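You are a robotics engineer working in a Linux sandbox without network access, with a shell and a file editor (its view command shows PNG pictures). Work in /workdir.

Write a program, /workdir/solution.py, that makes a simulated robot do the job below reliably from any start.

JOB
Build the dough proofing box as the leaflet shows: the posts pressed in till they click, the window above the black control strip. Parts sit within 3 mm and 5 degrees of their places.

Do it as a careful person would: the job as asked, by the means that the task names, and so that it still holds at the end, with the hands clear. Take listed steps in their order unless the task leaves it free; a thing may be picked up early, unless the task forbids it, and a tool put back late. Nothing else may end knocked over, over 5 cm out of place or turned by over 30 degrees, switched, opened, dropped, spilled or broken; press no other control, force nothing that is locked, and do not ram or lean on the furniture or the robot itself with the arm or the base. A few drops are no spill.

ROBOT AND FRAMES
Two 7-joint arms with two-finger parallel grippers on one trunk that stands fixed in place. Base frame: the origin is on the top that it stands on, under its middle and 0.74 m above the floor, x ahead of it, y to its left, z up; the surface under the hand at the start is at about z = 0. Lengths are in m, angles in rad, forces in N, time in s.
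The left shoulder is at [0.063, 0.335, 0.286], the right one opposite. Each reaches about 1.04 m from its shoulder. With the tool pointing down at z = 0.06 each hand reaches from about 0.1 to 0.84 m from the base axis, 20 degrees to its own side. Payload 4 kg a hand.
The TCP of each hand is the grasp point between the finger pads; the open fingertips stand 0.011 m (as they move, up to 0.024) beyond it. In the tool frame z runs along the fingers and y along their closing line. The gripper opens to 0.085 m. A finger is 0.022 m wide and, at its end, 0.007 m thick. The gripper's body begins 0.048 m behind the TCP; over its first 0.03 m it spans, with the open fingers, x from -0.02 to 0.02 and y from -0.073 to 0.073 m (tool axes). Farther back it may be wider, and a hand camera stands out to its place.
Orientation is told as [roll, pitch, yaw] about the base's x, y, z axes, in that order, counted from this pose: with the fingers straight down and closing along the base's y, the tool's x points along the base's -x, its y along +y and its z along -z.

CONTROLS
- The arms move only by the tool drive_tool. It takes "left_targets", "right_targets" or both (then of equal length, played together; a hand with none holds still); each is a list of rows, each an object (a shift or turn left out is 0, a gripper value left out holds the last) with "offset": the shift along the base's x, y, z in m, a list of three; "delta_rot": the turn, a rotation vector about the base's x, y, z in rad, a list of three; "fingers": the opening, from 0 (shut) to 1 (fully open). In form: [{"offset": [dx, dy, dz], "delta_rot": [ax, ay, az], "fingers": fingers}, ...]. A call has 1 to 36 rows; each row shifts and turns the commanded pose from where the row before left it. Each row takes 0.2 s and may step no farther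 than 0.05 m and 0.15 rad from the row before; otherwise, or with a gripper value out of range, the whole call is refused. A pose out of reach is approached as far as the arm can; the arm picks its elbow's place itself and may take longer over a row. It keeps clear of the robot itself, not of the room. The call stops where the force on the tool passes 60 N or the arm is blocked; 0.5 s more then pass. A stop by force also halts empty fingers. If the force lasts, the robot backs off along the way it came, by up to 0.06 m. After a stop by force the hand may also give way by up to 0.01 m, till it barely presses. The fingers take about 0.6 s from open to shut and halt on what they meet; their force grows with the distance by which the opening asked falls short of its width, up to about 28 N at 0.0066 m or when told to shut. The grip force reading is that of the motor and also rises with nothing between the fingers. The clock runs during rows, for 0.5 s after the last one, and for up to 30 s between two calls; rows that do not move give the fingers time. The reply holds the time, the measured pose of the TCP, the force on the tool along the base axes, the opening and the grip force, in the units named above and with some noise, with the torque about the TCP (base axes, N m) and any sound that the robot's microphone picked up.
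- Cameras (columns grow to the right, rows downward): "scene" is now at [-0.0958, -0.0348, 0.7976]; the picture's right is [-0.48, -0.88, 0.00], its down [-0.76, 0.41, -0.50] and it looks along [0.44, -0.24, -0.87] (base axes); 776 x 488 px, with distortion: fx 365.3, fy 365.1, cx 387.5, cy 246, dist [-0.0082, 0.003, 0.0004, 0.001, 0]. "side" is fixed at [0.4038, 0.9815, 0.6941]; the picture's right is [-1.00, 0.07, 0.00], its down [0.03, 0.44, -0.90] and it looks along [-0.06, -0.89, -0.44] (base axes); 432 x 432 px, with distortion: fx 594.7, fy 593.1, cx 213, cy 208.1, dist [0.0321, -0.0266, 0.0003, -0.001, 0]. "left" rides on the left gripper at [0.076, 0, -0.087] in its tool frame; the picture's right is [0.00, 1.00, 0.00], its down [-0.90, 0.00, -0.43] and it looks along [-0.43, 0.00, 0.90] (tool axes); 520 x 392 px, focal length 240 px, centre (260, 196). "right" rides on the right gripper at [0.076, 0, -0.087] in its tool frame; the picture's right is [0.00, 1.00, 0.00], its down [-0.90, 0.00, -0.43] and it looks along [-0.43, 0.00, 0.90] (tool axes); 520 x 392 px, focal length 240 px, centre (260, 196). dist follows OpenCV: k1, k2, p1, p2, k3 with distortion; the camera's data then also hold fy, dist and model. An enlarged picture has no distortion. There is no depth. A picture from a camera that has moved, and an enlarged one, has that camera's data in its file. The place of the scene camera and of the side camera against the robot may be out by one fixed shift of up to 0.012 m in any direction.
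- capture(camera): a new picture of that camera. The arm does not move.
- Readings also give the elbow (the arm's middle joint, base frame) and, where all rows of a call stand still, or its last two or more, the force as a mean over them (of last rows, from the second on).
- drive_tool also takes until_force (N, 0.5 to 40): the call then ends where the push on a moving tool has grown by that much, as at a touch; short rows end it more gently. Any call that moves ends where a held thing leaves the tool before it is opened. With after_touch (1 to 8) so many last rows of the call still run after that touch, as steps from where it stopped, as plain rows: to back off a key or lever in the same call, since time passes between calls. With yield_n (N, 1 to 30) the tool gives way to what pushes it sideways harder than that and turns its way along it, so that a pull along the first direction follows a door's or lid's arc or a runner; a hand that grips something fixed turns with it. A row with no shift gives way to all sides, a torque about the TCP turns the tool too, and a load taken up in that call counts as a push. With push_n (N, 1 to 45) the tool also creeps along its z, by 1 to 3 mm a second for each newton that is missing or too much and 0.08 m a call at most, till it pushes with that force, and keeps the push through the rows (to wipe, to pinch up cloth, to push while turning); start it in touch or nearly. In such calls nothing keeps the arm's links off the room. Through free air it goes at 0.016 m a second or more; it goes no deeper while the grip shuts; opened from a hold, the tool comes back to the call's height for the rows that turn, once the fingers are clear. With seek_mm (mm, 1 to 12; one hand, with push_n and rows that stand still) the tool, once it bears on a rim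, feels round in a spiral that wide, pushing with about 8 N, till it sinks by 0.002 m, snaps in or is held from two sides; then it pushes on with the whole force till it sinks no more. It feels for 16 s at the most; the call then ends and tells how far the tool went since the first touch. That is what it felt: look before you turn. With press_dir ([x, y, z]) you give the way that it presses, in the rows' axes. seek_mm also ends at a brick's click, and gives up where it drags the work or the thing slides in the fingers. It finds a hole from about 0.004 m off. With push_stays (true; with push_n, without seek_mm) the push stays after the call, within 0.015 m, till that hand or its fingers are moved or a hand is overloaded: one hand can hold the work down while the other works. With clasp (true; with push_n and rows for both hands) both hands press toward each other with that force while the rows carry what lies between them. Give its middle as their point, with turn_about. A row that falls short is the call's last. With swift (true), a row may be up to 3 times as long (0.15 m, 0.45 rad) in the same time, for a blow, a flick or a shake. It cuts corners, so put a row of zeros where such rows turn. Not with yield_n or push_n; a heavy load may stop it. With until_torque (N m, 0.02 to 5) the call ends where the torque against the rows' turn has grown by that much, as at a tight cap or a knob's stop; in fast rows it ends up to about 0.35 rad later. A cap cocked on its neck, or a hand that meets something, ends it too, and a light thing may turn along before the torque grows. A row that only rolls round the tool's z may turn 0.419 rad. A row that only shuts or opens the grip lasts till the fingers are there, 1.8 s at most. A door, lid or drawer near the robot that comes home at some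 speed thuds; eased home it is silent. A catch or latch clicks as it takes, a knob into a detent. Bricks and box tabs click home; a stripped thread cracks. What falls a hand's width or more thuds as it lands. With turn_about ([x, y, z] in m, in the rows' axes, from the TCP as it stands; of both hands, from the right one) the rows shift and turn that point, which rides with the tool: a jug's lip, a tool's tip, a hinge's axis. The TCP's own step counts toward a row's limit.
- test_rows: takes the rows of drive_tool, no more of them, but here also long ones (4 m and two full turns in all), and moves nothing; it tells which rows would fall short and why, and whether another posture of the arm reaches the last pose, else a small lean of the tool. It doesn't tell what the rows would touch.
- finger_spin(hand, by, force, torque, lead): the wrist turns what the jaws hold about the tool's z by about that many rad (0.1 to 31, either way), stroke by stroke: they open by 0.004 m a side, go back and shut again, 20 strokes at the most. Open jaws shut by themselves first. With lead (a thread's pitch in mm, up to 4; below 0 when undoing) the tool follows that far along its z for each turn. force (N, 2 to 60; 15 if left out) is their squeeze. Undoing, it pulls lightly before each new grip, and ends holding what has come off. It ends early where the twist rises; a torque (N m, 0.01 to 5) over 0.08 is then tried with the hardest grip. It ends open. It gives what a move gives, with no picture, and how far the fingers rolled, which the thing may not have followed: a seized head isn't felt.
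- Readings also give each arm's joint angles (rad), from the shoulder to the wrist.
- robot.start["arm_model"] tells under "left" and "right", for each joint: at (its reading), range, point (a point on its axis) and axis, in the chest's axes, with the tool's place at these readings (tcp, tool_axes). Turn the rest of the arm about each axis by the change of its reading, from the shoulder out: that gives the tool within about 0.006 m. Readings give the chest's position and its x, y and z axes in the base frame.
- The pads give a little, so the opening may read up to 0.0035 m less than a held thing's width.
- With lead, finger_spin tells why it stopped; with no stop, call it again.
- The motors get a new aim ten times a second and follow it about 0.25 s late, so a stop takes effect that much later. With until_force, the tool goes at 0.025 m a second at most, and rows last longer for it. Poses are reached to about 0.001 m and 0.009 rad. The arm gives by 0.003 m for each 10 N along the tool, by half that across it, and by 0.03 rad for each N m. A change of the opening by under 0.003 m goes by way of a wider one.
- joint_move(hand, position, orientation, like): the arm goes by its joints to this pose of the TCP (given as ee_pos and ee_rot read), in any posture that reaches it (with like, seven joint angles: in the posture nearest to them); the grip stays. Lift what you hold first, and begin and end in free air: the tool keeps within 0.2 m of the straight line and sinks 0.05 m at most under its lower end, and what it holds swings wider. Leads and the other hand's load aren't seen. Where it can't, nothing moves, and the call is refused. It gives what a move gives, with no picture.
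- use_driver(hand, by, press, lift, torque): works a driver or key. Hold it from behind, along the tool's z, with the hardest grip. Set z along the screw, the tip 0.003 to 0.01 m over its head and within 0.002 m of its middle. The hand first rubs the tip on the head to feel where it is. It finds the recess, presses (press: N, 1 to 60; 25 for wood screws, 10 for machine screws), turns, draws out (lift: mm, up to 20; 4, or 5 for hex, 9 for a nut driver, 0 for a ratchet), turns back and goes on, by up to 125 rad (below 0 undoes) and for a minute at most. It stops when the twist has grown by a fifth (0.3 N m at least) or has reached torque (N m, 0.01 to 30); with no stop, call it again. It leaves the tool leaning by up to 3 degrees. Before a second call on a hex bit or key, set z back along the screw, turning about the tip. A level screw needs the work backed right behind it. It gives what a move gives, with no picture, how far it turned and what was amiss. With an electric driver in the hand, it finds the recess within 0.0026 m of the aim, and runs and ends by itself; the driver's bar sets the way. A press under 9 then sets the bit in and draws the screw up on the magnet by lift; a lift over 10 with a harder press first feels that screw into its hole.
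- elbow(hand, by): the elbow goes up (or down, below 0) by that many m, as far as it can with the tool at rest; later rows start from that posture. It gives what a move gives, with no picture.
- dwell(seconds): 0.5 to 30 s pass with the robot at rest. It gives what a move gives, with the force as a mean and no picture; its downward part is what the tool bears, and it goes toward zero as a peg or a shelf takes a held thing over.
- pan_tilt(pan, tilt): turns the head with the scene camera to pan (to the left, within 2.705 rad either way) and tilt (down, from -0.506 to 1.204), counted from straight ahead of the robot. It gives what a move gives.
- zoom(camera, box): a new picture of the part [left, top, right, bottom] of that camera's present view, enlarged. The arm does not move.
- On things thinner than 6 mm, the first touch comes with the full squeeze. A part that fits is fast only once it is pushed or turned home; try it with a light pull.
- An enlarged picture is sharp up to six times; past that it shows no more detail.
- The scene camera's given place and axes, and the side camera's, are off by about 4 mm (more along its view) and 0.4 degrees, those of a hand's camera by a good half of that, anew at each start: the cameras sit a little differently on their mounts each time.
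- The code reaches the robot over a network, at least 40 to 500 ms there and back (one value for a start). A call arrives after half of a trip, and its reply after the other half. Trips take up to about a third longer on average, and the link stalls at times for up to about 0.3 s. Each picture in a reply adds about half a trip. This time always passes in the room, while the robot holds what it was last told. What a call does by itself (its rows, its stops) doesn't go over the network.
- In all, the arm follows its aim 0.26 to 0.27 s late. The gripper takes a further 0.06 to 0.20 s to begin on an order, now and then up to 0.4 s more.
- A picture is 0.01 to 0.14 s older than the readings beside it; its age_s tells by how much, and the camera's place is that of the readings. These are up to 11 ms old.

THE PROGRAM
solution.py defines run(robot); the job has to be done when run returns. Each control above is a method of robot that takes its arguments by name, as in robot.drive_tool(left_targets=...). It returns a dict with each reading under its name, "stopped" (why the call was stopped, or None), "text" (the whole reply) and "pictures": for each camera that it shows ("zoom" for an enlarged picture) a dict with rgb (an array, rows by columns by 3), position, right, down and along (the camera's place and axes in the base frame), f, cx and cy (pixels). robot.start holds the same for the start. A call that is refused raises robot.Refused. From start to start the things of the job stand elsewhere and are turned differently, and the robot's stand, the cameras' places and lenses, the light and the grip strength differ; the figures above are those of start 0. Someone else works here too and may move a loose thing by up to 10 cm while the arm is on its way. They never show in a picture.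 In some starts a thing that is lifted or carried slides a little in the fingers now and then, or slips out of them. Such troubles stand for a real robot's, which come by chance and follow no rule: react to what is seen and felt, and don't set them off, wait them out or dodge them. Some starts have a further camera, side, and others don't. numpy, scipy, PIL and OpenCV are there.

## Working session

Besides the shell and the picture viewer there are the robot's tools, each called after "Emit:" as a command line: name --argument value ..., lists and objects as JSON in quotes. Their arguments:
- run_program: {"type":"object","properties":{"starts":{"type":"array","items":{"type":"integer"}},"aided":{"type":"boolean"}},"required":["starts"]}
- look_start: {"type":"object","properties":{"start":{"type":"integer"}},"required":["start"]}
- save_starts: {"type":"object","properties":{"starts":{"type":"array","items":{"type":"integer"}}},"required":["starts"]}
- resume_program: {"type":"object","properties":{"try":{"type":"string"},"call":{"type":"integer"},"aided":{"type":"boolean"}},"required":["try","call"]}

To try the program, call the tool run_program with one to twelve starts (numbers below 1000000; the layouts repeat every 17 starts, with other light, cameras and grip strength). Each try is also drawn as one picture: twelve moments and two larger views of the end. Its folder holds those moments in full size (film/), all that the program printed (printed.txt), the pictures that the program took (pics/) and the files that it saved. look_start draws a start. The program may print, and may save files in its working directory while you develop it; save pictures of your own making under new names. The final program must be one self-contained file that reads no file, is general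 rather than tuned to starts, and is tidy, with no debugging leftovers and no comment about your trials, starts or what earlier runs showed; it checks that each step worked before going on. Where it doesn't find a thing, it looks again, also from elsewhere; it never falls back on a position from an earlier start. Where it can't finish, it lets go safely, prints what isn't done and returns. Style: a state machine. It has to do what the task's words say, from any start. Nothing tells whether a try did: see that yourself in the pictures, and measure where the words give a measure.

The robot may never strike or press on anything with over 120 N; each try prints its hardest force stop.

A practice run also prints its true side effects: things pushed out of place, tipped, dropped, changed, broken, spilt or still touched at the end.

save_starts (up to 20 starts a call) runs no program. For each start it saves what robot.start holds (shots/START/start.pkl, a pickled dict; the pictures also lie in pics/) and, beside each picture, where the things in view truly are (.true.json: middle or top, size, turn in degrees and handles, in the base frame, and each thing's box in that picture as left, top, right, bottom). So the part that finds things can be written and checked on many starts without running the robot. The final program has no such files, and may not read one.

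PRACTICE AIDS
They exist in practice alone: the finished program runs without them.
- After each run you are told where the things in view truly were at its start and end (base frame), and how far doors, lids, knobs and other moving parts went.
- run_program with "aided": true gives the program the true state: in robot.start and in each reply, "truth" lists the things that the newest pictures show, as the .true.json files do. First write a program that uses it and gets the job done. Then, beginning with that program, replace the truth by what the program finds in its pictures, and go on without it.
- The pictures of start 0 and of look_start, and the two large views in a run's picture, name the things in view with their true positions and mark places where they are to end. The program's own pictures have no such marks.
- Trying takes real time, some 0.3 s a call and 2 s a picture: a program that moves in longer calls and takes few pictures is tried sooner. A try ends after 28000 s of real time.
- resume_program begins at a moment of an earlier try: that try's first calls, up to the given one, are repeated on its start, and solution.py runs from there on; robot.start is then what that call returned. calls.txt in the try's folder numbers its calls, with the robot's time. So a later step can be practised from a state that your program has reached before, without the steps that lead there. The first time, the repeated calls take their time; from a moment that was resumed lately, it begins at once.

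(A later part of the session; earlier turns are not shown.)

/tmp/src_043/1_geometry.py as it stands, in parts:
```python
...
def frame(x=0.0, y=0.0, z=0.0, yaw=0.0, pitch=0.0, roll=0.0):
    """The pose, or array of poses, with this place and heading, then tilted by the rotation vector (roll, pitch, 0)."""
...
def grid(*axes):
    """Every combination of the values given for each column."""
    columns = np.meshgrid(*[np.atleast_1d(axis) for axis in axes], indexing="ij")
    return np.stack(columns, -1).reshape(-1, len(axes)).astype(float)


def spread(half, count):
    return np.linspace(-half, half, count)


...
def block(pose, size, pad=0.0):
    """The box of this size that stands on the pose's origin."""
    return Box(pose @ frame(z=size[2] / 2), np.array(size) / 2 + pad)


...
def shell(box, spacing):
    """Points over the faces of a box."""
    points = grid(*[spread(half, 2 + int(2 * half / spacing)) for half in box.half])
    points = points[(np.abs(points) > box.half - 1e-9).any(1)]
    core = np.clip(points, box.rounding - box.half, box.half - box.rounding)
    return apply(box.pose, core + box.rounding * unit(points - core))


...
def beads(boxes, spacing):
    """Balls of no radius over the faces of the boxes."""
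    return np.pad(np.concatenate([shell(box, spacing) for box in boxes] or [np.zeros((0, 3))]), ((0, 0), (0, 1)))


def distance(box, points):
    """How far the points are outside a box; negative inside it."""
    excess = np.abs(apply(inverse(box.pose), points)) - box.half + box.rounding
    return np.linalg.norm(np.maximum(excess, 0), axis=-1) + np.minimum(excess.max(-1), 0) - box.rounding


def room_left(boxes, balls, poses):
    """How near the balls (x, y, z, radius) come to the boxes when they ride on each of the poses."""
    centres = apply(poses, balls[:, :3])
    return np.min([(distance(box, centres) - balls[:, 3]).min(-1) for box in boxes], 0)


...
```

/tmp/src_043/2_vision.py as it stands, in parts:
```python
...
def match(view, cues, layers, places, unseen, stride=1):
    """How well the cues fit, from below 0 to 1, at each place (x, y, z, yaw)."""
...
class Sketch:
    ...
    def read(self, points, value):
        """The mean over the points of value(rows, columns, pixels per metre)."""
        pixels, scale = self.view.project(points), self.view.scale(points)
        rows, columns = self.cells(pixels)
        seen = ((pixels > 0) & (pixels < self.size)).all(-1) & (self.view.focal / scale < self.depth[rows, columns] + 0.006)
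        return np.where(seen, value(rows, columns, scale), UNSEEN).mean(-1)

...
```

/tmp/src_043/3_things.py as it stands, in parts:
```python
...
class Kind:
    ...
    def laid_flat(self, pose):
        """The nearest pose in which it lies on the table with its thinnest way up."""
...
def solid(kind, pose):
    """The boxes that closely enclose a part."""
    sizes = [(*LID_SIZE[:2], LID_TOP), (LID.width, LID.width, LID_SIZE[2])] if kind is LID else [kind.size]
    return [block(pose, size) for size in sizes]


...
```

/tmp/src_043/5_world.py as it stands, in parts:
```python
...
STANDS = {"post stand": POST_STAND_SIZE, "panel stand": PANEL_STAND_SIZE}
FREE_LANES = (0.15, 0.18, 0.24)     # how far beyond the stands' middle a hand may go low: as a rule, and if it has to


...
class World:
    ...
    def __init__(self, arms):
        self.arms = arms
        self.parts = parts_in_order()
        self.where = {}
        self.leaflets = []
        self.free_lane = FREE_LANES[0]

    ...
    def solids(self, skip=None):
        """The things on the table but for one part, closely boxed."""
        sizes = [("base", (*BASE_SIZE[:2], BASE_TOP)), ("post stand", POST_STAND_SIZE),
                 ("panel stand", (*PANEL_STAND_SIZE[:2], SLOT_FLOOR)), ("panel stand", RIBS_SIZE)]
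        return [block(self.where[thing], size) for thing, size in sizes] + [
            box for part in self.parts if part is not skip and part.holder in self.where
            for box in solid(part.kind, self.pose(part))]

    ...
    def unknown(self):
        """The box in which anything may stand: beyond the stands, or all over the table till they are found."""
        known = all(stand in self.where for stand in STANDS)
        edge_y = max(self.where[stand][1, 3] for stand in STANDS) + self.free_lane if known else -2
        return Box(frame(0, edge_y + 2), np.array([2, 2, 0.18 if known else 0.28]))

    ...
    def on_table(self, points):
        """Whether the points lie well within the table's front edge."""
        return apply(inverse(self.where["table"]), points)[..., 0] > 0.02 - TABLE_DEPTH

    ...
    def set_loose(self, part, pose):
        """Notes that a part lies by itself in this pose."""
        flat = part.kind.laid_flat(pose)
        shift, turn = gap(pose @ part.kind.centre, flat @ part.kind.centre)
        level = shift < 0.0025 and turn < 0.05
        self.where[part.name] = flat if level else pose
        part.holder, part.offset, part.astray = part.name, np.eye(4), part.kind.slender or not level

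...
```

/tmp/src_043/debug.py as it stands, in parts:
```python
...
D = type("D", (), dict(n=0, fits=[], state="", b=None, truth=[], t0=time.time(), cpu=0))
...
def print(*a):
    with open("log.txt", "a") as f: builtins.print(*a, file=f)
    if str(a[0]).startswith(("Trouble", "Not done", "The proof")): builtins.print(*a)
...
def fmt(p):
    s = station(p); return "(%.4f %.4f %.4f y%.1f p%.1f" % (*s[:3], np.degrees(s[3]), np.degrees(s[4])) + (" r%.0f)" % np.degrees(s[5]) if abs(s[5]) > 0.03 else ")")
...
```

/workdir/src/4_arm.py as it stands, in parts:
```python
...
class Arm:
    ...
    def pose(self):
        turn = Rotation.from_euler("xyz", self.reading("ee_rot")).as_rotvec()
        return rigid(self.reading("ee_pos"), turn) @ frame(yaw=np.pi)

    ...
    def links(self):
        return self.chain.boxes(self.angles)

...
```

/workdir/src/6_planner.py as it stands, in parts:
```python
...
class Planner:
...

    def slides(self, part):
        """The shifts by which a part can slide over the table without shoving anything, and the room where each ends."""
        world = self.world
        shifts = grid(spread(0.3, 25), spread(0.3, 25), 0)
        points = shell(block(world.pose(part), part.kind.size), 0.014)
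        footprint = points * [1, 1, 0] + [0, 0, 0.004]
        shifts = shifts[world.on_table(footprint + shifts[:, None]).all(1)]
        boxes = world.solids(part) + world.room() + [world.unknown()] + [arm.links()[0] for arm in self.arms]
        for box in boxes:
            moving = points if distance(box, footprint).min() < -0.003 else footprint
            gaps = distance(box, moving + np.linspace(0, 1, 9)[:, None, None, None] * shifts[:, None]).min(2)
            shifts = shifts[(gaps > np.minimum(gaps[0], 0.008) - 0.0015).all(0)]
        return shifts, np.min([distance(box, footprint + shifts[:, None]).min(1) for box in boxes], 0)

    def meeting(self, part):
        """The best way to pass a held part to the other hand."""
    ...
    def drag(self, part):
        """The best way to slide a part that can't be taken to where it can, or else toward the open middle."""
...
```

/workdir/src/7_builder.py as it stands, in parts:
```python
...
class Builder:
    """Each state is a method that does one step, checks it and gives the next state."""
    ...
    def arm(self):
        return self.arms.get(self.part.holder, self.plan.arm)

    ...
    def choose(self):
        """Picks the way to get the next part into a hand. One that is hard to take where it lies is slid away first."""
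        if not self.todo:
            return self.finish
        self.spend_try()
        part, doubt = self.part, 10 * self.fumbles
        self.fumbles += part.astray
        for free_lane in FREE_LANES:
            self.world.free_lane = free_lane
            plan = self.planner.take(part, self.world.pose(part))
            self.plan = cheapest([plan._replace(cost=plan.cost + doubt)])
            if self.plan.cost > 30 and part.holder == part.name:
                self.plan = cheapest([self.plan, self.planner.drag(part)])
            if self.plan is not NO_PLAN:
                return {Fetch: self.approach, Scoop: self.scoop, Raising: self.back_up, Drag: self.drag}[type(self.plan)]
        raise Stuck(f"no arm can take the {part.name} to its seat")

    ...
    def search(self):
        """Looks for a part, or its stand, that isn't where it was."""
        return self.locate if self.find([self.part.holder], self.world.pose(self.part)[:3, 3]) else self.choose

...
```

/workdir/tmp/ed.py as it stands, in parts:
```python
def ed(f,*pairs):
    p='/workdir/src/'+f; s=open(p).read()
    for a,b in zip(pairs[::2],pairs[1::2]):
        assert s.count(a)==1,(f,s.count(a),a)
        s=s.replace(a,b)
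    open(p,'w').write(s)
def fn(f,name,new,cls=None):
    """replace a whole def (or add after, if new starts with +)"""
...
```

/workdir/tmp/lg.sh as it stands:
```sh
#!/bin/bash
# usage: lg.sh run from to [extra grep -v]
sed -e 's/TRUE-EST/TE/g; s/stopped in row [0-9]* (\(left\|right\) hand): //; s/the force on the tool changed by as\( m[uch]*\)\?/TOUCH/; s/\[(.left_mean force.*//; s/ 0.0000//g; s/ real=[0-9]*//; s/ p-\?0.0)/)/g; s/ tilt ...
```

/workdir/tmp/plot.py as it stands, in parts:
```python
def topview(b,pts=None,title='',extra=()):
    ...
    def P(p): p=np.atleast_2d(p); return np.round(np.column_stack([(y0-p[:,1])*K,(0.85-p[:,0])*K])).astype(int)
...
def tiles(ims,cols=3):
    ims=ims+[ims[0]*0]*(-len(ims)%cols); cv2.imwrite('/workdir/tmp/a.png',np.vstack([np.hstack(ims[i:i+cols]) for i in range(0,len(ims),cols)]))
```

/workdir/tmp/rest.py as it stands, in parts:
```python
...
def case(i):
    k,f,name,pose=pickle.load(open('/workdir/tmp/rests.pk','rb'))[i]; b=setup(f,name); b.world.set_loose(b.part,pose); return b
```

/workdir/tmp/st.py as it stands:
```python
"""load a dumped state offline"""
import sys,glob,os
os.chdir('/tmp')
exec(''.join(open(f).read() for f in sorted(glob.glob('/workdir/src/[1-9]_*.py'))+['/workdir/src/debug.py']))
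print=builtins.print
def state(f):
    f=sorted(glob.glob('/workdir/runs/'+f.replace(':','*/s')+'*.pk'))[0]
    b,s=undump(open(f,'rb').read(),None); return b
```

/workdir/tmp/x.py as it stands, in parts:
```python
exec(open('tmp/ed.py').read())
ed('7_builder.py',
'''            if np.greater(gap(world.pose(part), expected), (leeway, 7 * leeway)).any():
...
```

```bash
cd /workdir && bash tmp/sm2.sh 044; cat tmp/plot.py | head -40
```

```text
== 044_start102
inj 
 LOST post 2#130 locate131 [T 0.43 -0.09 0.068 e1] Fetc-r0 inspect168 PLACED inj r3 inj 
 LOST back panel#278 locate279 [T 0.22 -0.43 0.010 e1] {arm can take the back} give_up310 
 Not done: back panel, side panel 1, side panel 2, window, lid
== 044_start103
inj inj 
 LOST post 4#178 locate179 [T 0.24 0.03 0.043 e1] Fetc-l29 Meet-r4 hand_ov217 inspect229 PLACED inj 
 LOST back panel#263 locate264 [T 0.12 -0.19 0.002 e1] Drag-l31 locate306 [T 0.12 -0.15 0.002 e1] Rais-l28 tip_up351 catch359 Meet-r4 hand_ov364 inspect380 PLACED r2 {window may have turned in} recover507 inspect507
== 044_start104
inj 
 LOST post 2#130 locate131 [T 0.49 0.36 0.094 e1] Fetc-l0 inspect168 PLACED inj r1 inj 
 LOST side panel 2#314 locate315 [T 0.31 0.41 0.065 e1] Fetc-l3 inspect352 PLACED r
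== 044_start105
inj 
 LOST pan#54 locate55 [T 0.41 -0.32 0.015 e1] Fetc-r0 inspect94 PLACED inj 
 LOST post 2#176 locate177 [T 0.54 0.28 0.029 e2] Fetc-l21 Meet-r4 hand_ov214 inspect225 PLACED inj locate388 [T 0.41 0.03 0.091 e4] inspect426 r
== 044_start106

 LOST pan#56 locate57 [T 0.31 -0.91 0.008 e1] Fetc-r4 PLACED inj 
 LOST post 1#152 locate153 [T 0.41 -0.42 0.009 e1] Fetc-r12 inspect190 PLACED inj r1 inj 
 LOST window#408 locate409 [F 0.09 -0.09 0.080 e56] [F 0.31 -0.36 0.077 e373] [F 0.27 -0.34 0.114 e339] [F 0.47 -0.22 0.075 e418] [F 0.47 -0.18 0.097 e419] [F 0.50 -0.17 0.150 e453] [F 0.49 -0.30 0.093 e479] [F 0.54 -0.39 0.162 e575] [F 0.52 -0.38 0.135 e546] [F -0.08 0.15 0.053 e270] [F 0.30 0.51 0.031 e624] [F 0.24 0.51 0.064 e613] [F 0.50 0.42 0.095 e658] [F 0.49 0.43 0.062 e657] [F 0.53 0.36 0.162 e644] [F 0.46 -0.47 0.058 e553] [F 0.47 -0.49 0.059 e569] [T 0.10 -0.67 0.010 e592] Drag-r87 locate826 [F 0.43 -0.62 0.010 e656] [F 0.40 -0.64 0.009 e654] [F 0.33 -0.60 0.006 e587] [F 0.43 -0.62 0.009 e656] [F 0.43 -0.62 0.004 e656] [F 0.41 -0.59 0.009 e610] [F 0.33 -0.60 0.005 e586] [F 0.33 -0.60 0.007 e583] [F 0.33 -0.60 0.006 e587] [F 0.52 -0.25 0.181 e507] [F 0.49 -0.27 0.096 e463] [F 0.47 -0.18 0.093 e416] [F 0.51 0.40 0.110 e654] [F 0.54 0.39 0.167 e677] [F 0.53 0.43 0.131 e686] [F -0.08 0.08 0.051 e220] {left arm has no clear} recover1219 
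 Traceback (most recent call last):
== 044_start107
inj inj 
 LOST post 4#183 locate184 [T 0.49 0.29 0.094 e1] Fetc-l0 inspect222 PLACED inj 
 LOST back panel#251 locate252 [T 0.53 0.08 0.035 e2] Scoo-r27 Meet-l4 hand_ov293 inspect305 PLACED
== 044_start109

 LOST rack#76 locate77 [T 0.57 -0.34 0.014 e1] Fetc-r1 PLACED inj 
 LOST post 2#175 locate176 [T 0.41 0.14 0.008 e2] Fetc-l10 inspect214 PLACED inj inj 
 LOST lid#425 locate426 [T 0.24 0.04 0.164 e1] Fetc-l0 inspect464 PLACED
== 044_start115
inj 
 LOST rack#84 locate85 [T 0.48 -0.30 0.021 e1] Fetc-r1 inspect123 PLACED inj 
 LOST post 1#156 locate157 [T 0.43 0.15 0.094 e1] Fetc-l0 inspect198 PLACED inj
== 044_start118
inj 
 LOST post 3#156 locate157 [T 0.43 0.11 0.075 e2] Fetc-l0 inspect197 PLACED inj inj 
 LOST window#340 locate341 [T 0.03 0.14 0.000 e3] {arm can take the window} give_up375 
 Not done: window, lid
== 044_start91
{left arm has no clear} recover42 inj 
 LOST rack#85 locate86 [T 0.44 -0.38 0.014 e2] Fetc-r1 PLACED inj inj 
 LOST post 4#234 locate235 [T 0.17 -0.12 0.009 e1] Fetc-l14 inspect278 PLACED
def topview(b,pts=None,title='',extra=()):
    w=b.world; K=420; img=np.full((400,420,3),255,np.uint8); y0=w.where['base'][1,3]+0.55
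    def P(p): p=np.atleast_2d(p); return np.round(np.column_stack([(y0-p[:,1])*K,(0.85-p[:,0])*K])).astype(int)
    def bx(B,c):
        q=P(apply(B.pose,grid(both(1),both(1),both(1))*B.half)); cv2.polylines(img,[cv2.convexHull(np.clip(q,-3000,3000))],True,c,1)
    for B in w.room()+[w.unknown()]+[a.links()[0] for a in b.arms.values()]: bx(B,(150,150,150))
    for B in w.solids(b.part): bx(B,(0,0,0))
    for B in solid(b.part.kind,w.pose(b.part)): bx(B,(0,0,255))
    for B in extra: bx(B,(255,0,0))
    if pts is not None:
        for q in P(pts): cv2.circle(img,tuple(q),1,(0,160,0),-1)
    cv2.putText(img,title,(3,14),0,0.45,(0,0,255),1); return img
def tiles(ims,cols=3):
    ims=ims+[ims[0]*0]*(-len(ims)%cols); cv2.imwrite('/workdir/tmp/a.png',np.vstack([np.hstack(ims[i:i+cols]) for i in range(0,len(ims),cols)]))
```

```bash
cd /workdir && python3 - <<'E'
import glob,re,collections
nat=collections.Counter(); carried=collections.Counter(); seen=set()
rows=[]
for f in sorted(glob.glob('runs/0*/log.txt')):
    L=open(f).read().split('\n'); st=re.search(r'start(\d+)',f)[1]
    for i,l in enumerate(L):
        m=re.match(r'#(\d+) t=\d+ .*?LOST (.*)',l)
        if m and not any('INJECT' in x for x in L[max(0,i-7):i]):
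            prev=[x for x in L[:i] if re.match(r'#\d+ t=',x)][-1].split()[3]
            k=(st,m[2])
            if k not in seen: seen.add(k); nat[m[2].rstrip(' 1234')]+=1; rows.append((f[5:-8],m[2],prev))
        m=re.search(r'#(\d+) confirm (\w+) (\S+)/(\d+).*TRUE-EST\((\S+) (\S+) (\S+)',l)
print(nat); print(rows)
E
python3 - <<'E'
import glob,re
T=[];F=[]
for f in sorted(glob.glob('/workdir/runs/04[0-4]*/log.txt')):
    part=''
    for l in open(f):
        m=re.match(r'#\d+ t=\d+ real=\d+ \w+ (.*)',l)
        if m: part=m[1]
        m=re.search(r'#(\d+) confirm (\w+) (\S+)/(\d+).*TRUE-EST\((\S+) (\S+) (\S+)',l)
        if m:
            e=sum(float(x)**2 for x in m.groups()[4:7])**.5
            (T if e<8 else F).append((float(m[3]),int(m[4]),part[:6],m[2][0]))
print('true',sorted(T)[:25]); print('false',sorted(F)[-12:])
E
bash tmp/lg.sh 044_start91 0 46 "measure\|find" | tail -n 14; bash tmp/lg.sh 044_start107 280 310 "measure"
```

```text
Counter({'pan': 11, 'post': 9, 'rack': 8, 'side panel': 5, 'window': 4, 'back panel': 2, 'lid': 2})
[('010_start5', 'pan', 'GRIP'), ('011_start2', 'window', 'CARRY'), ('011_start9', 'pan', 'CARRY'), ('012_start36', 'post 4', 'RECOVER'), ('012_start38', 'window', 'RECOVER'), ('012_start41', 'post 3', 'CARRY'), ('012_start45', 'rack', 'CARRY'), ('012_start46', 'pan', 'CARRY'), ('012_start46', 'window', 'CARRY'), ('013_start36', 'side panel 1', 'GRIP'), ('013_start43', 'rack', 'CARRY'), ('013_start54', 'post 3', 'CARRY'), ('013_start55', 'pan', 'CARRY'), ('028_start35', 'pan', 'LIFT'), ('028_start46', 'post 1', 'CARRY'), ('028_start47', 'back panel', 'CARRY'), ('028_start49', 'pan', 'LIFT'), ('028_start49', 'rack', 'CARRY'), ('028_start49', 'lid', 'LIFT'), ('028_start54', 'pan', 'CARRY'), ('029_start35', 'rack', 'CARRY'), ('029_start59',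 'back panel', 'CARRY'), ('030_start66', 'side panel 1', 'CARRY'), ('030_start66', 'side panel 2', 'CARRY'), ('032_start68', 'window', 'SET_DOWN'), ('032_start69', 'pan', 'CARRY'), ('032_start69', 'side panel 1', 'SET_DOWN'), ('032_start72', 'post 4', 'CARRY'), ('032_start72', 'lid', 'CARRY'), ('032_start74', 'side panel 1', 'CARRY'), ('041_start89', 'pan', 'LIFT'), ('041_start89', 'post 3', 'INSPECT'), ('041_start99', 'rack', 'CARRY'), ('042_start1008', 'rack', 'LIFT'), ('042_start1009', 'rack', 'CARRY'), ('042_start1009', 'post 4', 'CARRY'), ('042_start1011', 'post 2', 'PRESS'), ('042_start1012', 'post 4', 'CARRY'), ('043_start97', 'pan', 'CARRY'), ('044_start106', 'pan', 'LIFT'), ('044_start109', 'rack', 'LIFT')]
true [(0.7, 758, 'post 1', 'T'), (0.71, 783, 'post 1', 'T'), (0.73, 737, 'window', 'T'), (0.73, 787, 'post 3', 'T'), (0.74, 334, 'pan', 'T'), (0.74, 736, 'back p', 'T'), (0.74, 815, 'post 4', 'T'), (0.75, 381, 'side p', 'T'), (0.77, 475, 'side p', 'T'), (0.78, 843, 'post 1', 'T'), (0.78, 850, 'post 2', 'T'), (0.79, 642, 'side p', 'T'), (0.79, 661, 'side p', 'T'), (0.79, 798, 'back p', 'T'), (0.81, 365, 'pan', 'T'), (0.81, 366, 'pan', 'T'), (0.81, 366, 'pan', 'T'), (0.81, 729, 'back p', 'T'), (0.82, 368, 'pan', 'T'), (0.82, 663, 'side p', 'T'), (0.82, 807, 'back p', 'T'), (0.83, 374, 'pan', 'T'), (0.83, 639, 'window', 'T'), (0.83, 899, 'post 1', 'T'), (0.84, 517, 'side p', 'T')]
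false [(0.45, 452, 'window', 'F'), (0.45, 455, 'window', 'F'), (0.45, 458, 'window', 'F'), (0.46, 409, 'window', 'F'), (0.48, 480, 'window', 'F'), (0.48, 481, 'window', 'F'), (0.54, 308, 'window', 'F'), (0.58, 191, 'side p', 'T'), (0.6, 120, 'post 1', 'F'), (0.71, 259, 'window', 'T'), (0.94, 268, 'post 3', 'T'), (1.0, 1, 'post 3', 'F')]
#0 t=0 SURVEY pan
 room True (0.6950 -0.6000 y0.0) ['(0.4970 -0.0420 y-91.4)']
PLAN [np.str_('post 4'), np.str_('rack')] {np.str_('post 3'): array([0.0036, 0.0006])} post 1
 room True (0.6950 -0.6000 y0.0) ['(0.4970 -0.0420 y-90.0)', '(0.4940 0.9360 y-90.0)']
#5 t=15 CALIBRATE pan
 mount left base True 1.00/711 [-0.14 0.44 -0.3 4.52 -0.23 -0.1 ] TE(0.3 0.1 0.5 y0.3)
 mount right base True 0.99/742 [-1.06 -0.28 5.03 1.82 4.47 -1.57] TE(-0.6 -0.6 0.5 y0.3)
 plan Fetch left cost 4.49 reach(0.0000 0.0256 y0.0 p-25.8) grip(0.0000 0.0256 y0.0 p-25.8) 
#40 t=94 APPROACH pan
Trouble: the left arm has no clear way
#42 t=105 RECOVER pan
 plan Fetch left cost 4.84 reach(0.0000 0.0256 y0.0 p-25.8) grip(0.0000 0.0256 y0.0 p-25.8) 
#45 t=114 APPROACH pan
 #282 confirm True 0.74/736 (0.5336 0.0770 0.0348 y-90.7 p-0.2 r127) tilt 127 TE(1.0 -1.5 -0.6 y-0.3 tilt55) 
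 plan Scoop right cost 26.60 reach(0.0803 0.0073 0.0733 y31.5 p90.0) grip(0.0855 0.0733 y0.0 p90.0) 
#282 t=531 SCOOP back panel
 #287 r (0.5165 -0.0020 0.0313 y20.3 p-42.8 r49) F [-0.4, -0.2, 0.1] T [0.01, 0.02, -0.02] op 0.0316 
 #291 r (0.5138 -0.0025 0.0310 y20.2 p-42.9 r50) F [-1.4, 1.0, 2.3] T [0.43, -0.01, 0.23] op 0.0176 
#292 t=561 LIFT back panel
#293 t=563 CARRY back panel
 plan Meeting left cost 3.78 reach(0.0000 0.1060 y180.0) grip(0.0000 0.1060 y180.0) giver_pose(0.4558 0.0883 0.2980 y-74.7 p47.8 r34) 
#293 t=563 HAND_OVER back panel
 #296 hold 0.00 nominal TE(1.7 0.4 -12.1 y-14.8 tilt129) fit TE(1.6 0.4 -10.8 y-14.8 tilt129) p0.1
 #298 l (0.4641 0.1784 0.2779 y78.9 p32.2 r-32) F [-0.3, 0.1, -0.2] T [0.02, -0.02, 0.01] op 0.0315 
 #302 l (0.4652 0.1782 0.2775 y78.8 p32.2 r-32) F [0.5, 0.6, 0.4] T [-0.01, -0.03, -0.01] op 0.0041 
 #303 r (0.4505 0.0902 0.2992 y-75.2 p48.4 r35) F [-0.4, -0.1, -0.2] T [0.02, -0.01, -0.03] op 0.032 
 #305 hold 0.00 nominal TE(2.5 -0.2 -10.5 y-14.9 tilt129) fit TE(1.6 -0.2 -10.9 y-14.9 tilt129) p0.1
#305 t=593 CARRY back panel
#305 t=593 INSPECT back panel
 #309 find base 0.025 0.65 (0.3240 0.0022 y-107.9) TE(2.4 -0.3 0.5 y-0.1)
```

```bash
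cd /workdir && cat > tmp/e11.py <<'E'
exec(open('/workdir/tmp/st.py').read())
exec(open('/workdir/tmp/plot.py').read())
ims=[]
for k in ('044_start102:310_choose','044_start118:375_choose','044_start106:409_locate','044_start107:284_choose'):
    try: b=state(k)
    except IndexError: print(k,[f[-16:] for f in sorted(glob.glob('/workdir/runs/'+k.split(':')[0]+'/s*choose.pk'))][-8:]); continue
    D.b=b; sh,room=b.planner.slides(b.part); c=(b.world.pose(b.part)@b.part.kind.centre)[:3,3]
    print(k,fmt(b.world.pose(b.part)@b.part.kind.centre),len(sh))
    ims.append(topview(b,sh+c if len(sh) else None,k))
tiles(ims,2)
E
python3 tmp/e11.py
```

```text
044_start102:310_choose (0.2151 -0.4305 0.0104 y-169.2 p-3.3 r96) 3
044_start118:375_choose (0.0349 0.1395 0.0020 y-167.6 p0.0 r-90) 0
044_start106:409_locate (0.1716 -0.1941 0.2342 y-107.2 p-0.4) 98
044_start107:284_choose ['7/s215_choose.pk', '7/s238_choose.pk', '7/s282_choose.pk', '7/s334_choose.pk', '7/s365_choose.pk', '7/s395_choose.pk', '7/s425_choose.pk', '7/s451_choose.pk']
```

View /workdir/tmp/a.png

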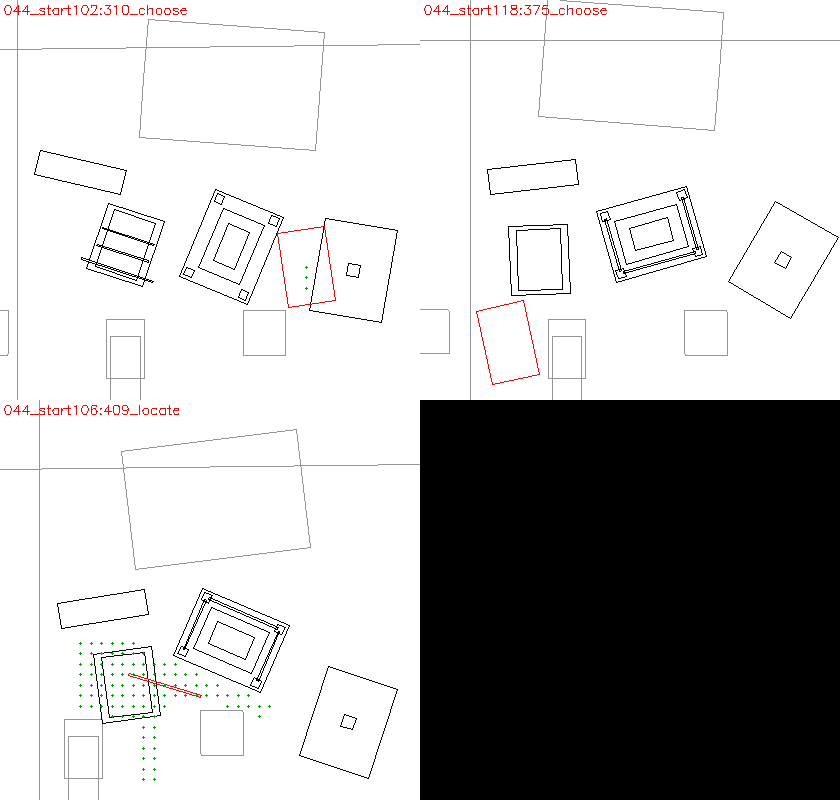

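View /workdir/runs/044_start106/film.png

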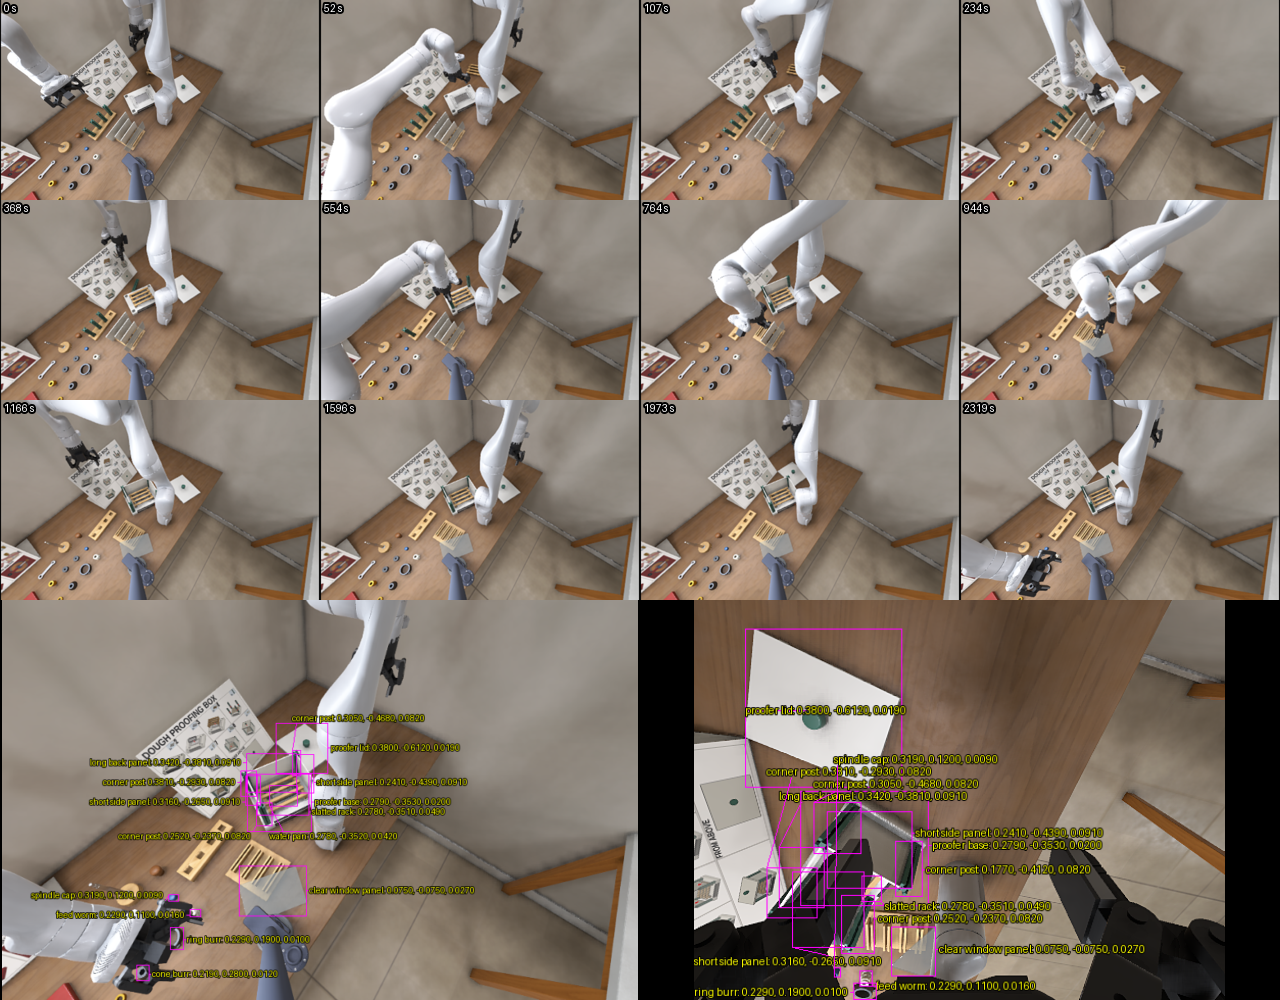

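```bash
cd /workdir && cat tmp/lib.py | head -30; cat > tmp/e12.py <<'E'
import sys
ARG=sys.argv[1:]; sys.argv=sys.argv[:1]
exec(open('/workdir/tmp/rest.py').read())
from multiprocessing import Pool
import time
def one(i):
    b=case(i); D.b=b; b.tries=0; w=b.world; out=[]; t=time.time()
    for k in range(5):
        b.fumbles=0
        try: s=Builder.choose.__closure__ and RAW(b)
        except Stuck: out.append('STUCK'); break
        out.append('%s%.0f'%(type(b.plan).__name__[:4],b.plan.cost)+('@%.2f'%w.free_lane)*(w.free_lane>0.15))
        if type(b.plan) is not Drag: break
        p=frame(*np.reshape(b.plan.shift,(-1,3))[-1])@w.pose(b.part); fl=b.part.kind.laid_flat(p)
        bd=beads(solid(b.part.kind,np.eye(4)),0.006); bd[:,3]=0
        w.set_loose(b.part, fl if room_left(w.solids(b.part),bd,fl[None])[0]>-0.002 else p); b.planner.failed.append((b.plan.arm,b.plan.start))
    else: out.append('STUCK')
    return '%d %s %s t%.0f'%(i,b.part.name[:6].strip(),' '.join(out),time.time()-t)
RAW=[c.cell_contents for c in Builder.choose.__closure__ if getattr(c.cell_contents,'__name__','')=='choose'][0]
ids=[int(a) for a in ARG] or range(204)
with Pool(2) as P:
    for r in P.imap(one,ids): builtins.print(r,flush=True)
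E
export OMP_NUM_THREADS=1 OPENBLAS_NUM_THREADS=1; timeout 560 python3 tmp/e12.py > tmp/o1.txt 2>tmp/err1; tail -n 5 tmp/err1; wc -l tmp/o1.txt; grep -c Drag tmp/o1.txt; grep STUCK tmp/o1.txt
```

```text
import sys,pickle,time,glob,copy,os
exec(''.join(open(f).read() for f in sorted(glob.glob('/workdir/src/[1-9]_*.py'))))
np.set_printoptions(precision=3,suppress=True,linewidth=200)
NAMES = {"base": "proofer base", "pan": "water pan", "rack": "slatted rack", "lid": "proofer lid", "post stand": "post stand", "panel stand": "panel stand",
         "post": "corner post", "back panel": "long back panel", "side panel": "short side panel", "window": "clear window panel"}
def fmt(p):
    s = station(p); return "(%.4f %.4f %.4f y%.1f p%.1f)" % (*s[:3], np.degrees(s[3]), np.degrees(s[4]))
def versus(T,name, pose, h):
    L = [t for t in T if t["name"] == NAMES[name.rstrip(" 1234")]]
    if not L: return ""
    c = apply(pose, (0, 0, h / 2)); t = min(L, key=lambda t: np.linalg.norm(c - t["centre"]))
    e = (np.array(t["centre"]) - c) @ pose[:3, :3] * 1e3
    return " T-E(%.1f %.1f %.1f y%.1f tilt%d)" % (*e, wrap(t["yaw"] - np.degrees(station(pose)[3]), 90), t["tilt"])
class S: pass
def load(f):
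    if not os.path.exists(f): f=sorted(glob.glob('/workdir/runs/'+f.replace(':','*/v')+'*.pkl'))[0]
    d=pickle.load(open(f,'rb')); s=S(); s.d=d; s.f=f
    d['shot']['rgb']=cv2.imdecode(d['shot']['rgb'],1)
    rb=S(); rb.start={**d['readings'],'arm_model':d['model'],'pictures':{}}
    s.b=b=Builder(rb); w=s.w=b.world; w.where=d['where']; w.leaflets=d['leaflets']
    for p,(h,o) in zip(w.parts,d['parts']): p.holder,p.offset=h,o
    b.eyes.mounts[d['camera']]=d['mount']; s.v=b.eyes.view(d['camera'],d['shot'],d.get('close',False)); s.T=d['truth']
    s.part=([p for p in w.parts if p.name==d['part']] or [None])[0]
    if s.part: b.todo=w.parts[w.parts.index(s.part):]
    return s
def canvas(s,k=2,mask=True):
    img=np.clip(s.v.rgb[:,:,::-1],0,255).astype('u1'); s.k=k
    img=cv2.resize(img,None,fx=k,fy=k,interpolation=cv2.INTER_CUBIC)
    if mask:
        c,_=cv2.findContours(cv2.resize(s.v.hidden,None,fx=k,fy=k,interpolation=cv2.INTER_NEAREST),cv2.RETR_LIST,cv2.CHAIN_APPROX_SIMPLE); cv2.drawContours(img,c,-1,(255,0,255),1)
Traceback (most recent call last):
  File "/workdir/tmp/e12.py", line 19, in <module>
    RAW=[c.cell_contents for c in Builder.choose.__closure__ if getattr(c.cell_contents,'__name__','')=='choose'][0]
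                                  ^^^^^^^^^^^^^^^^^^^^^^^^^^
TypeError: 'NoneType' object is not iterable
0 tmp/o1.txt
0
```

```bash
cd /workdir && sed -i 's/^RAW=.*/RAW=Builder.choose/; s/Builder.choose.__closure__ and RAW(b)/RAW(b)/; s/ D.b=b;//; s/builtins.print/print/' tmp/e12.py; export OMP_NUM_THREADS=1 OPENBLAS_NUM_THREADS=1; timeout 570 python3 tmp/e12.py > tmp/o1.txt 2>tmp/err1; tail -n 5 tmp/err1; wc -l tmp/o1.txt; grep -c Drag tmp/o1.txt; grep STUCK tmp/o1.txt
```

```text
204 tmp/o1.txt
11
10 window STUCK t7
38 back p Drag82 STUCK t28
61 back p Drag83 Drag83@0.18 Drag84 Drag84@0.18 Drag86 STUCK t34
81 window STUCK t3
91 side p Drag90 Drag84 STUCK t14
175 side p STUCK t4
```

```bash
cd /workdir && cat > tmp/e13.py <<'E'
import sys
ARG=sys.argv[1:]; sys.argv=sys.argv[:1]
exec(open('/workdir/tmp/rest.py').read())
ims=[]
for i in map(int,ARG):
    b=case(i); b.world.free_lane=0.24; sh,room=b.planner.slides(b.part)[:2]; c=(b.world.pose(b.part)@b.part.kind.centre)[:3,3]
    ims.append(topview(b,sh+c if len(sh) else None,'%d z%.3f'%(i,c[2])))
tiles(ims,3)
E
python3 tmp/e13.py 10 38 61 81 91 175; grep Drag tmp/o1.txt
```

```text
20 side p Drag16 Rais8 t5
32 side p Drag17 Rais9 t12
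38 back p Drag82 STUCK t28
46 window Drag30 Rais22 t5
61 back p Drag83 Drag83@0.18 Drag84 Drag84@0.18 Drag86 STUCK t34
63 side p Drag20 Rais12 t13
70 window Drag31 Rais23 t5
91 side p Drag90 Drag84 STUCK t14
128 side p Drag80 Scoo36 t2
148 side p Drag22 Rais12 t6
187 side p Drag24 Rais14 t4
```

View /workdir/tmp/a.png

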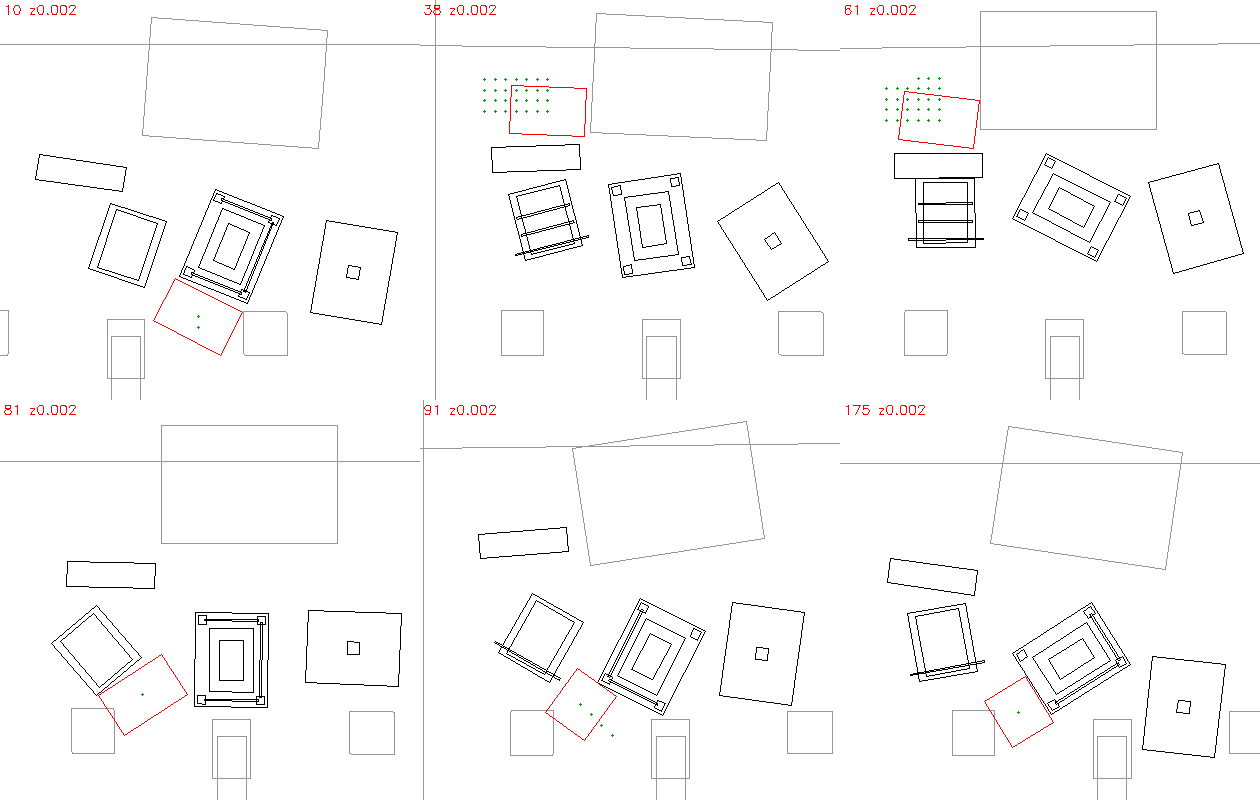

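```bash
cd /workdir && grep -n "free_lane\|FREE_LANES" src/*.py && python3 - <<'E'
exec(open('tmp/ed.py').read())
ed('5_world.py', """FREE_LANES = (0.15, 0.18, 0.24)     # how far beyond the stands' middle a hand may go low: as a rule, and if it has to
""", """# How far beyond the stands' middle a hand may go low, and how closely a slid part may brush things: as a rule, and at need.
Leeway = namedtuple("Leeway", "lane brush")
LEEWAYS = (Leeway(0.15, 0.0015), Leeway(0.18, 0.012), Leeway(0.24, 0.025))
""", "self.free_lane = FREE_LANES[0]", "self.leeway = LEEWAYS[0]", "+ self.free_lane if known", "+ self.leeway.lane if known")
ed('7_builder.py', """        for free_lane in FREE_LANES:
            self.world.free_lane = free_lane
""", """        for leeway in LEEWAYS:
            self.world.leeway = leeway
""")
ed('6_planner.py', """        shifts = shifts[world.on_table(footprint + shifts[:, None]).all(1)]
""", """        shifts = shifts[world.on_table((footprint + footprint.mean(0)) / 2 + shifts[:, None]).all(1)]
""", "np.minimum(gaps[0], 0.008) - 0.0015)", "np.minimum(gaps[0], 0.008) - world.leeway.brush)",
"""can slide over the table without shoving anything, and""", """can slide over the table without shoving things aside, and""")
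E
sed -i 's/w.free_lane)\*(w.free_lane>0.15)/w.leeway.lane)*(w.leeway.lane>0.15)/' tmp/e12.py; sed -i 's/b.world.free_lane=0.24/b.world.leeway=LEEWAYS[2]/' tmp/e13.py
cat > tmp/e14.py <<'E'
exec(open('/workdir/tmp/st.py').read())
exec(open('/workdir/tmp/plot.py').read())
ims=[]
for k in ('044_start102:310_choose','044_start118:375_choose'):
    b=state(k); D.b=b; w=b.world
    for lw in LEEWAYS:
        w.leeway=lw; d=b.planner.drag(b.part); print(k,lw,d.cost,getattr(d,'shift',None))
        sh,room=b.planner.slides(b.part); c=(b.world.pose(b.part)@b.part.kind.centre)[:3,3]
        ims.append(topview(b,sh+c if len(sh) else None,k))
tiles(ims,3)
E
export OMP_NUM_THREADS=1 OPENBLAS_NUM_THREADS=1; python3 tmp/e12.py 10 38 61 81 91 175; python3 tmp/e14.py
```

```text
src/5_world.py:5:FREE_LANES = (0.15, 0.18, 0.24)     # how far beyond the stands' middle a hand may go low: as a rule, and if it has to
src/5_world.py:62:        self.free_lane = FREE_LANES[0]
src/5_world.py:100:        edge_y = max(self.where[stand][1, 3] for stand in STANDS) + self.free_lane if known else -2
src/7_builder.py:247:        for free_lane in FREE_LANES:
src/7_builder.py:248:            self.world.free_lane = free_lane
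10 window Drag84@0.24 Drag41@0.18 Rais30@0.18 t41
38 back p Drag82 STUCK t27
61 back p Drag83 Drag83@0.18 Drag84 Drag84@0.18 Drag86 STUCK t43
81 window Drag20@0.18 Rais9 t6
91 side p Drag90 Drag84 STUCK t16
175 side p STUCK t23
044_start102:310_choose Leeway(lane=0.15, brush=0.0015) inf None
044_start102:310_choose Leeway(lane=0.18, brush=0.012) inf None
044_start102:310_choose Leeway(lane=0.24, brush=0.025) 88.10457443414919 [ 0.275 -0.175  0.   ]
044_start118:375_choose Leeway(lane=0.15, brush=0.0015) inf None
044_start118:375_choose Leeway(lane=0.18, brush=0.012) inf None
044_start118:375_choose Leeway(lane=0.24, brush=0.025) 31.517069886263666 [0.125 0.075 0.   ]
```

View /workdir/tmp/a.png

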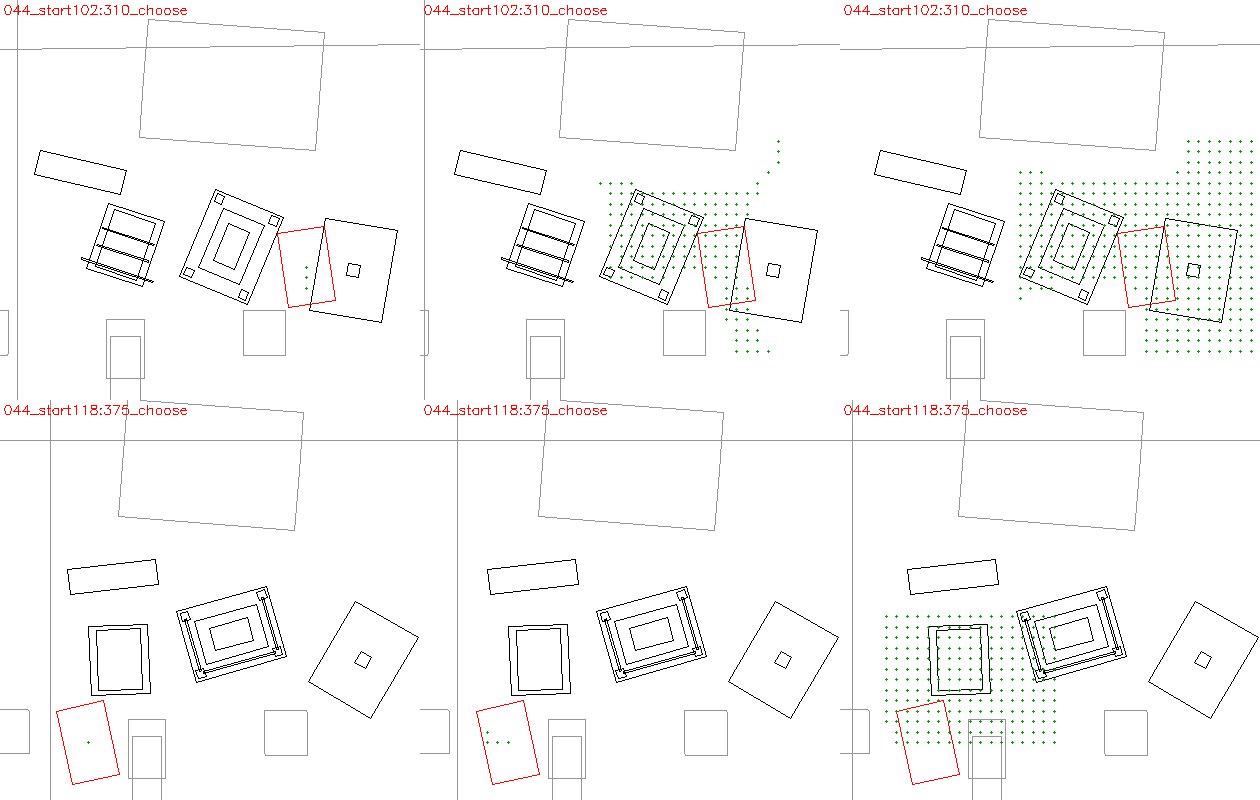

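```bash
cd /workdir && python3 - <<'E'
exec(open('tmp/ed.py').read())
ed('5_world.py', """# How far beyond the stands' middle a hand may go low, and how closely a slid part may brush things: as a rule, and at need.
Leeway = namedtuple("Leeway", "lane brush")
LEEWAYS = (Leeway(0.15, 0.0015), Leeway(0.18, 0.012), Leeway(0.24, 0.025))
""", """# As a rule, and at need: how far beyond the stands' middle a hand may go low, and how much of a slid part has to pass freely.
Leeway = namedtuple("Leeway", "lane core")
LEEWAYS = (Leeway(0.15, 1), Leeway(0.18, 0.8), Leeway(0.24, 0.6))
""")
fn('6_planner.py','slides','''    def slides(self, part):
        """The shifts by which a part can slide over the table without shoving things aside, and the room where each ends."""
        world = self.world
        shifts = grid(spread(0.3, 25), spread(0.3, 25), 0)
        points = shell(block(world.pose(part), part.kind.size), 0.014)
        core = points.mean(0) + (points - points.mean(0)) * [world.leeway.core, world.leeway.core, 1]
        footprint, track = np.array([points, core]) * [1, 1, 0] + [0, 0, 0.004]
        shifts = shifts[world.on_table(track + shifts[:, None]).all(1)]
        boxes = world.solids(part) + world.room() + [world.unknown()] + [arm.links()[0] for arm in self.arms]
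        for box in boxes if len(shifts) else ():
            moving = core if distance(box, track).min() < -0.003 else track
            gaps = distance(box, moving + np.linspace(0, 1, 9)[:, None, None, None] * shifts[:, None]).min(2)
            shifts = shifts[(gaps > np.minimum(gaps[0], 0.008) - 0.0015).all(0)]
        return shifts, np.min([distance(box, footprint + shifts[:, None]).min(1) for box in boxes], 0)
''')
ed('6_planner.py', "for box in boxes if len(shifts) else ():", "for box in boxes:")
E
export OMP_NUM_THREADS=1 OPENBLAS_NUM_THREADS=1; python3 tmp/e12.py 10 38 61 81 91 175; python3 tmp/e14.py
```

```text
10 window STUCK t13
38 back p Drag82 STUCK t30
61 back p Drag83 Drag83@0.18 Drag84 Drag84@0.18 Drag86 STUCK t44
81 window Drag20@0.18 Rais9 t6
91 side p Drag90 Drag84 STUCK t13
175 side p STUCK t6
044_start102:310_choose Leeway(lane=0.15, core=1) inf None
044_start102:310_choose Leeway(lane=0.18, core=0.8) inf None
044_start102:310_choose Leeway(lane=0.24, core=0.6) 89.07224307550266 [0.025 0.025 0.   ]
044_start118:375_choose Leeway(lane=0.15, core=1) inf None
044_start118:375_choose Leeway(lane=0.18, core=0.8) inf None
044_start118:375_choose Leeway(lane=0.24, core=0.6) 31.517069886263666 [0.125 0.075 0.   ]
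```

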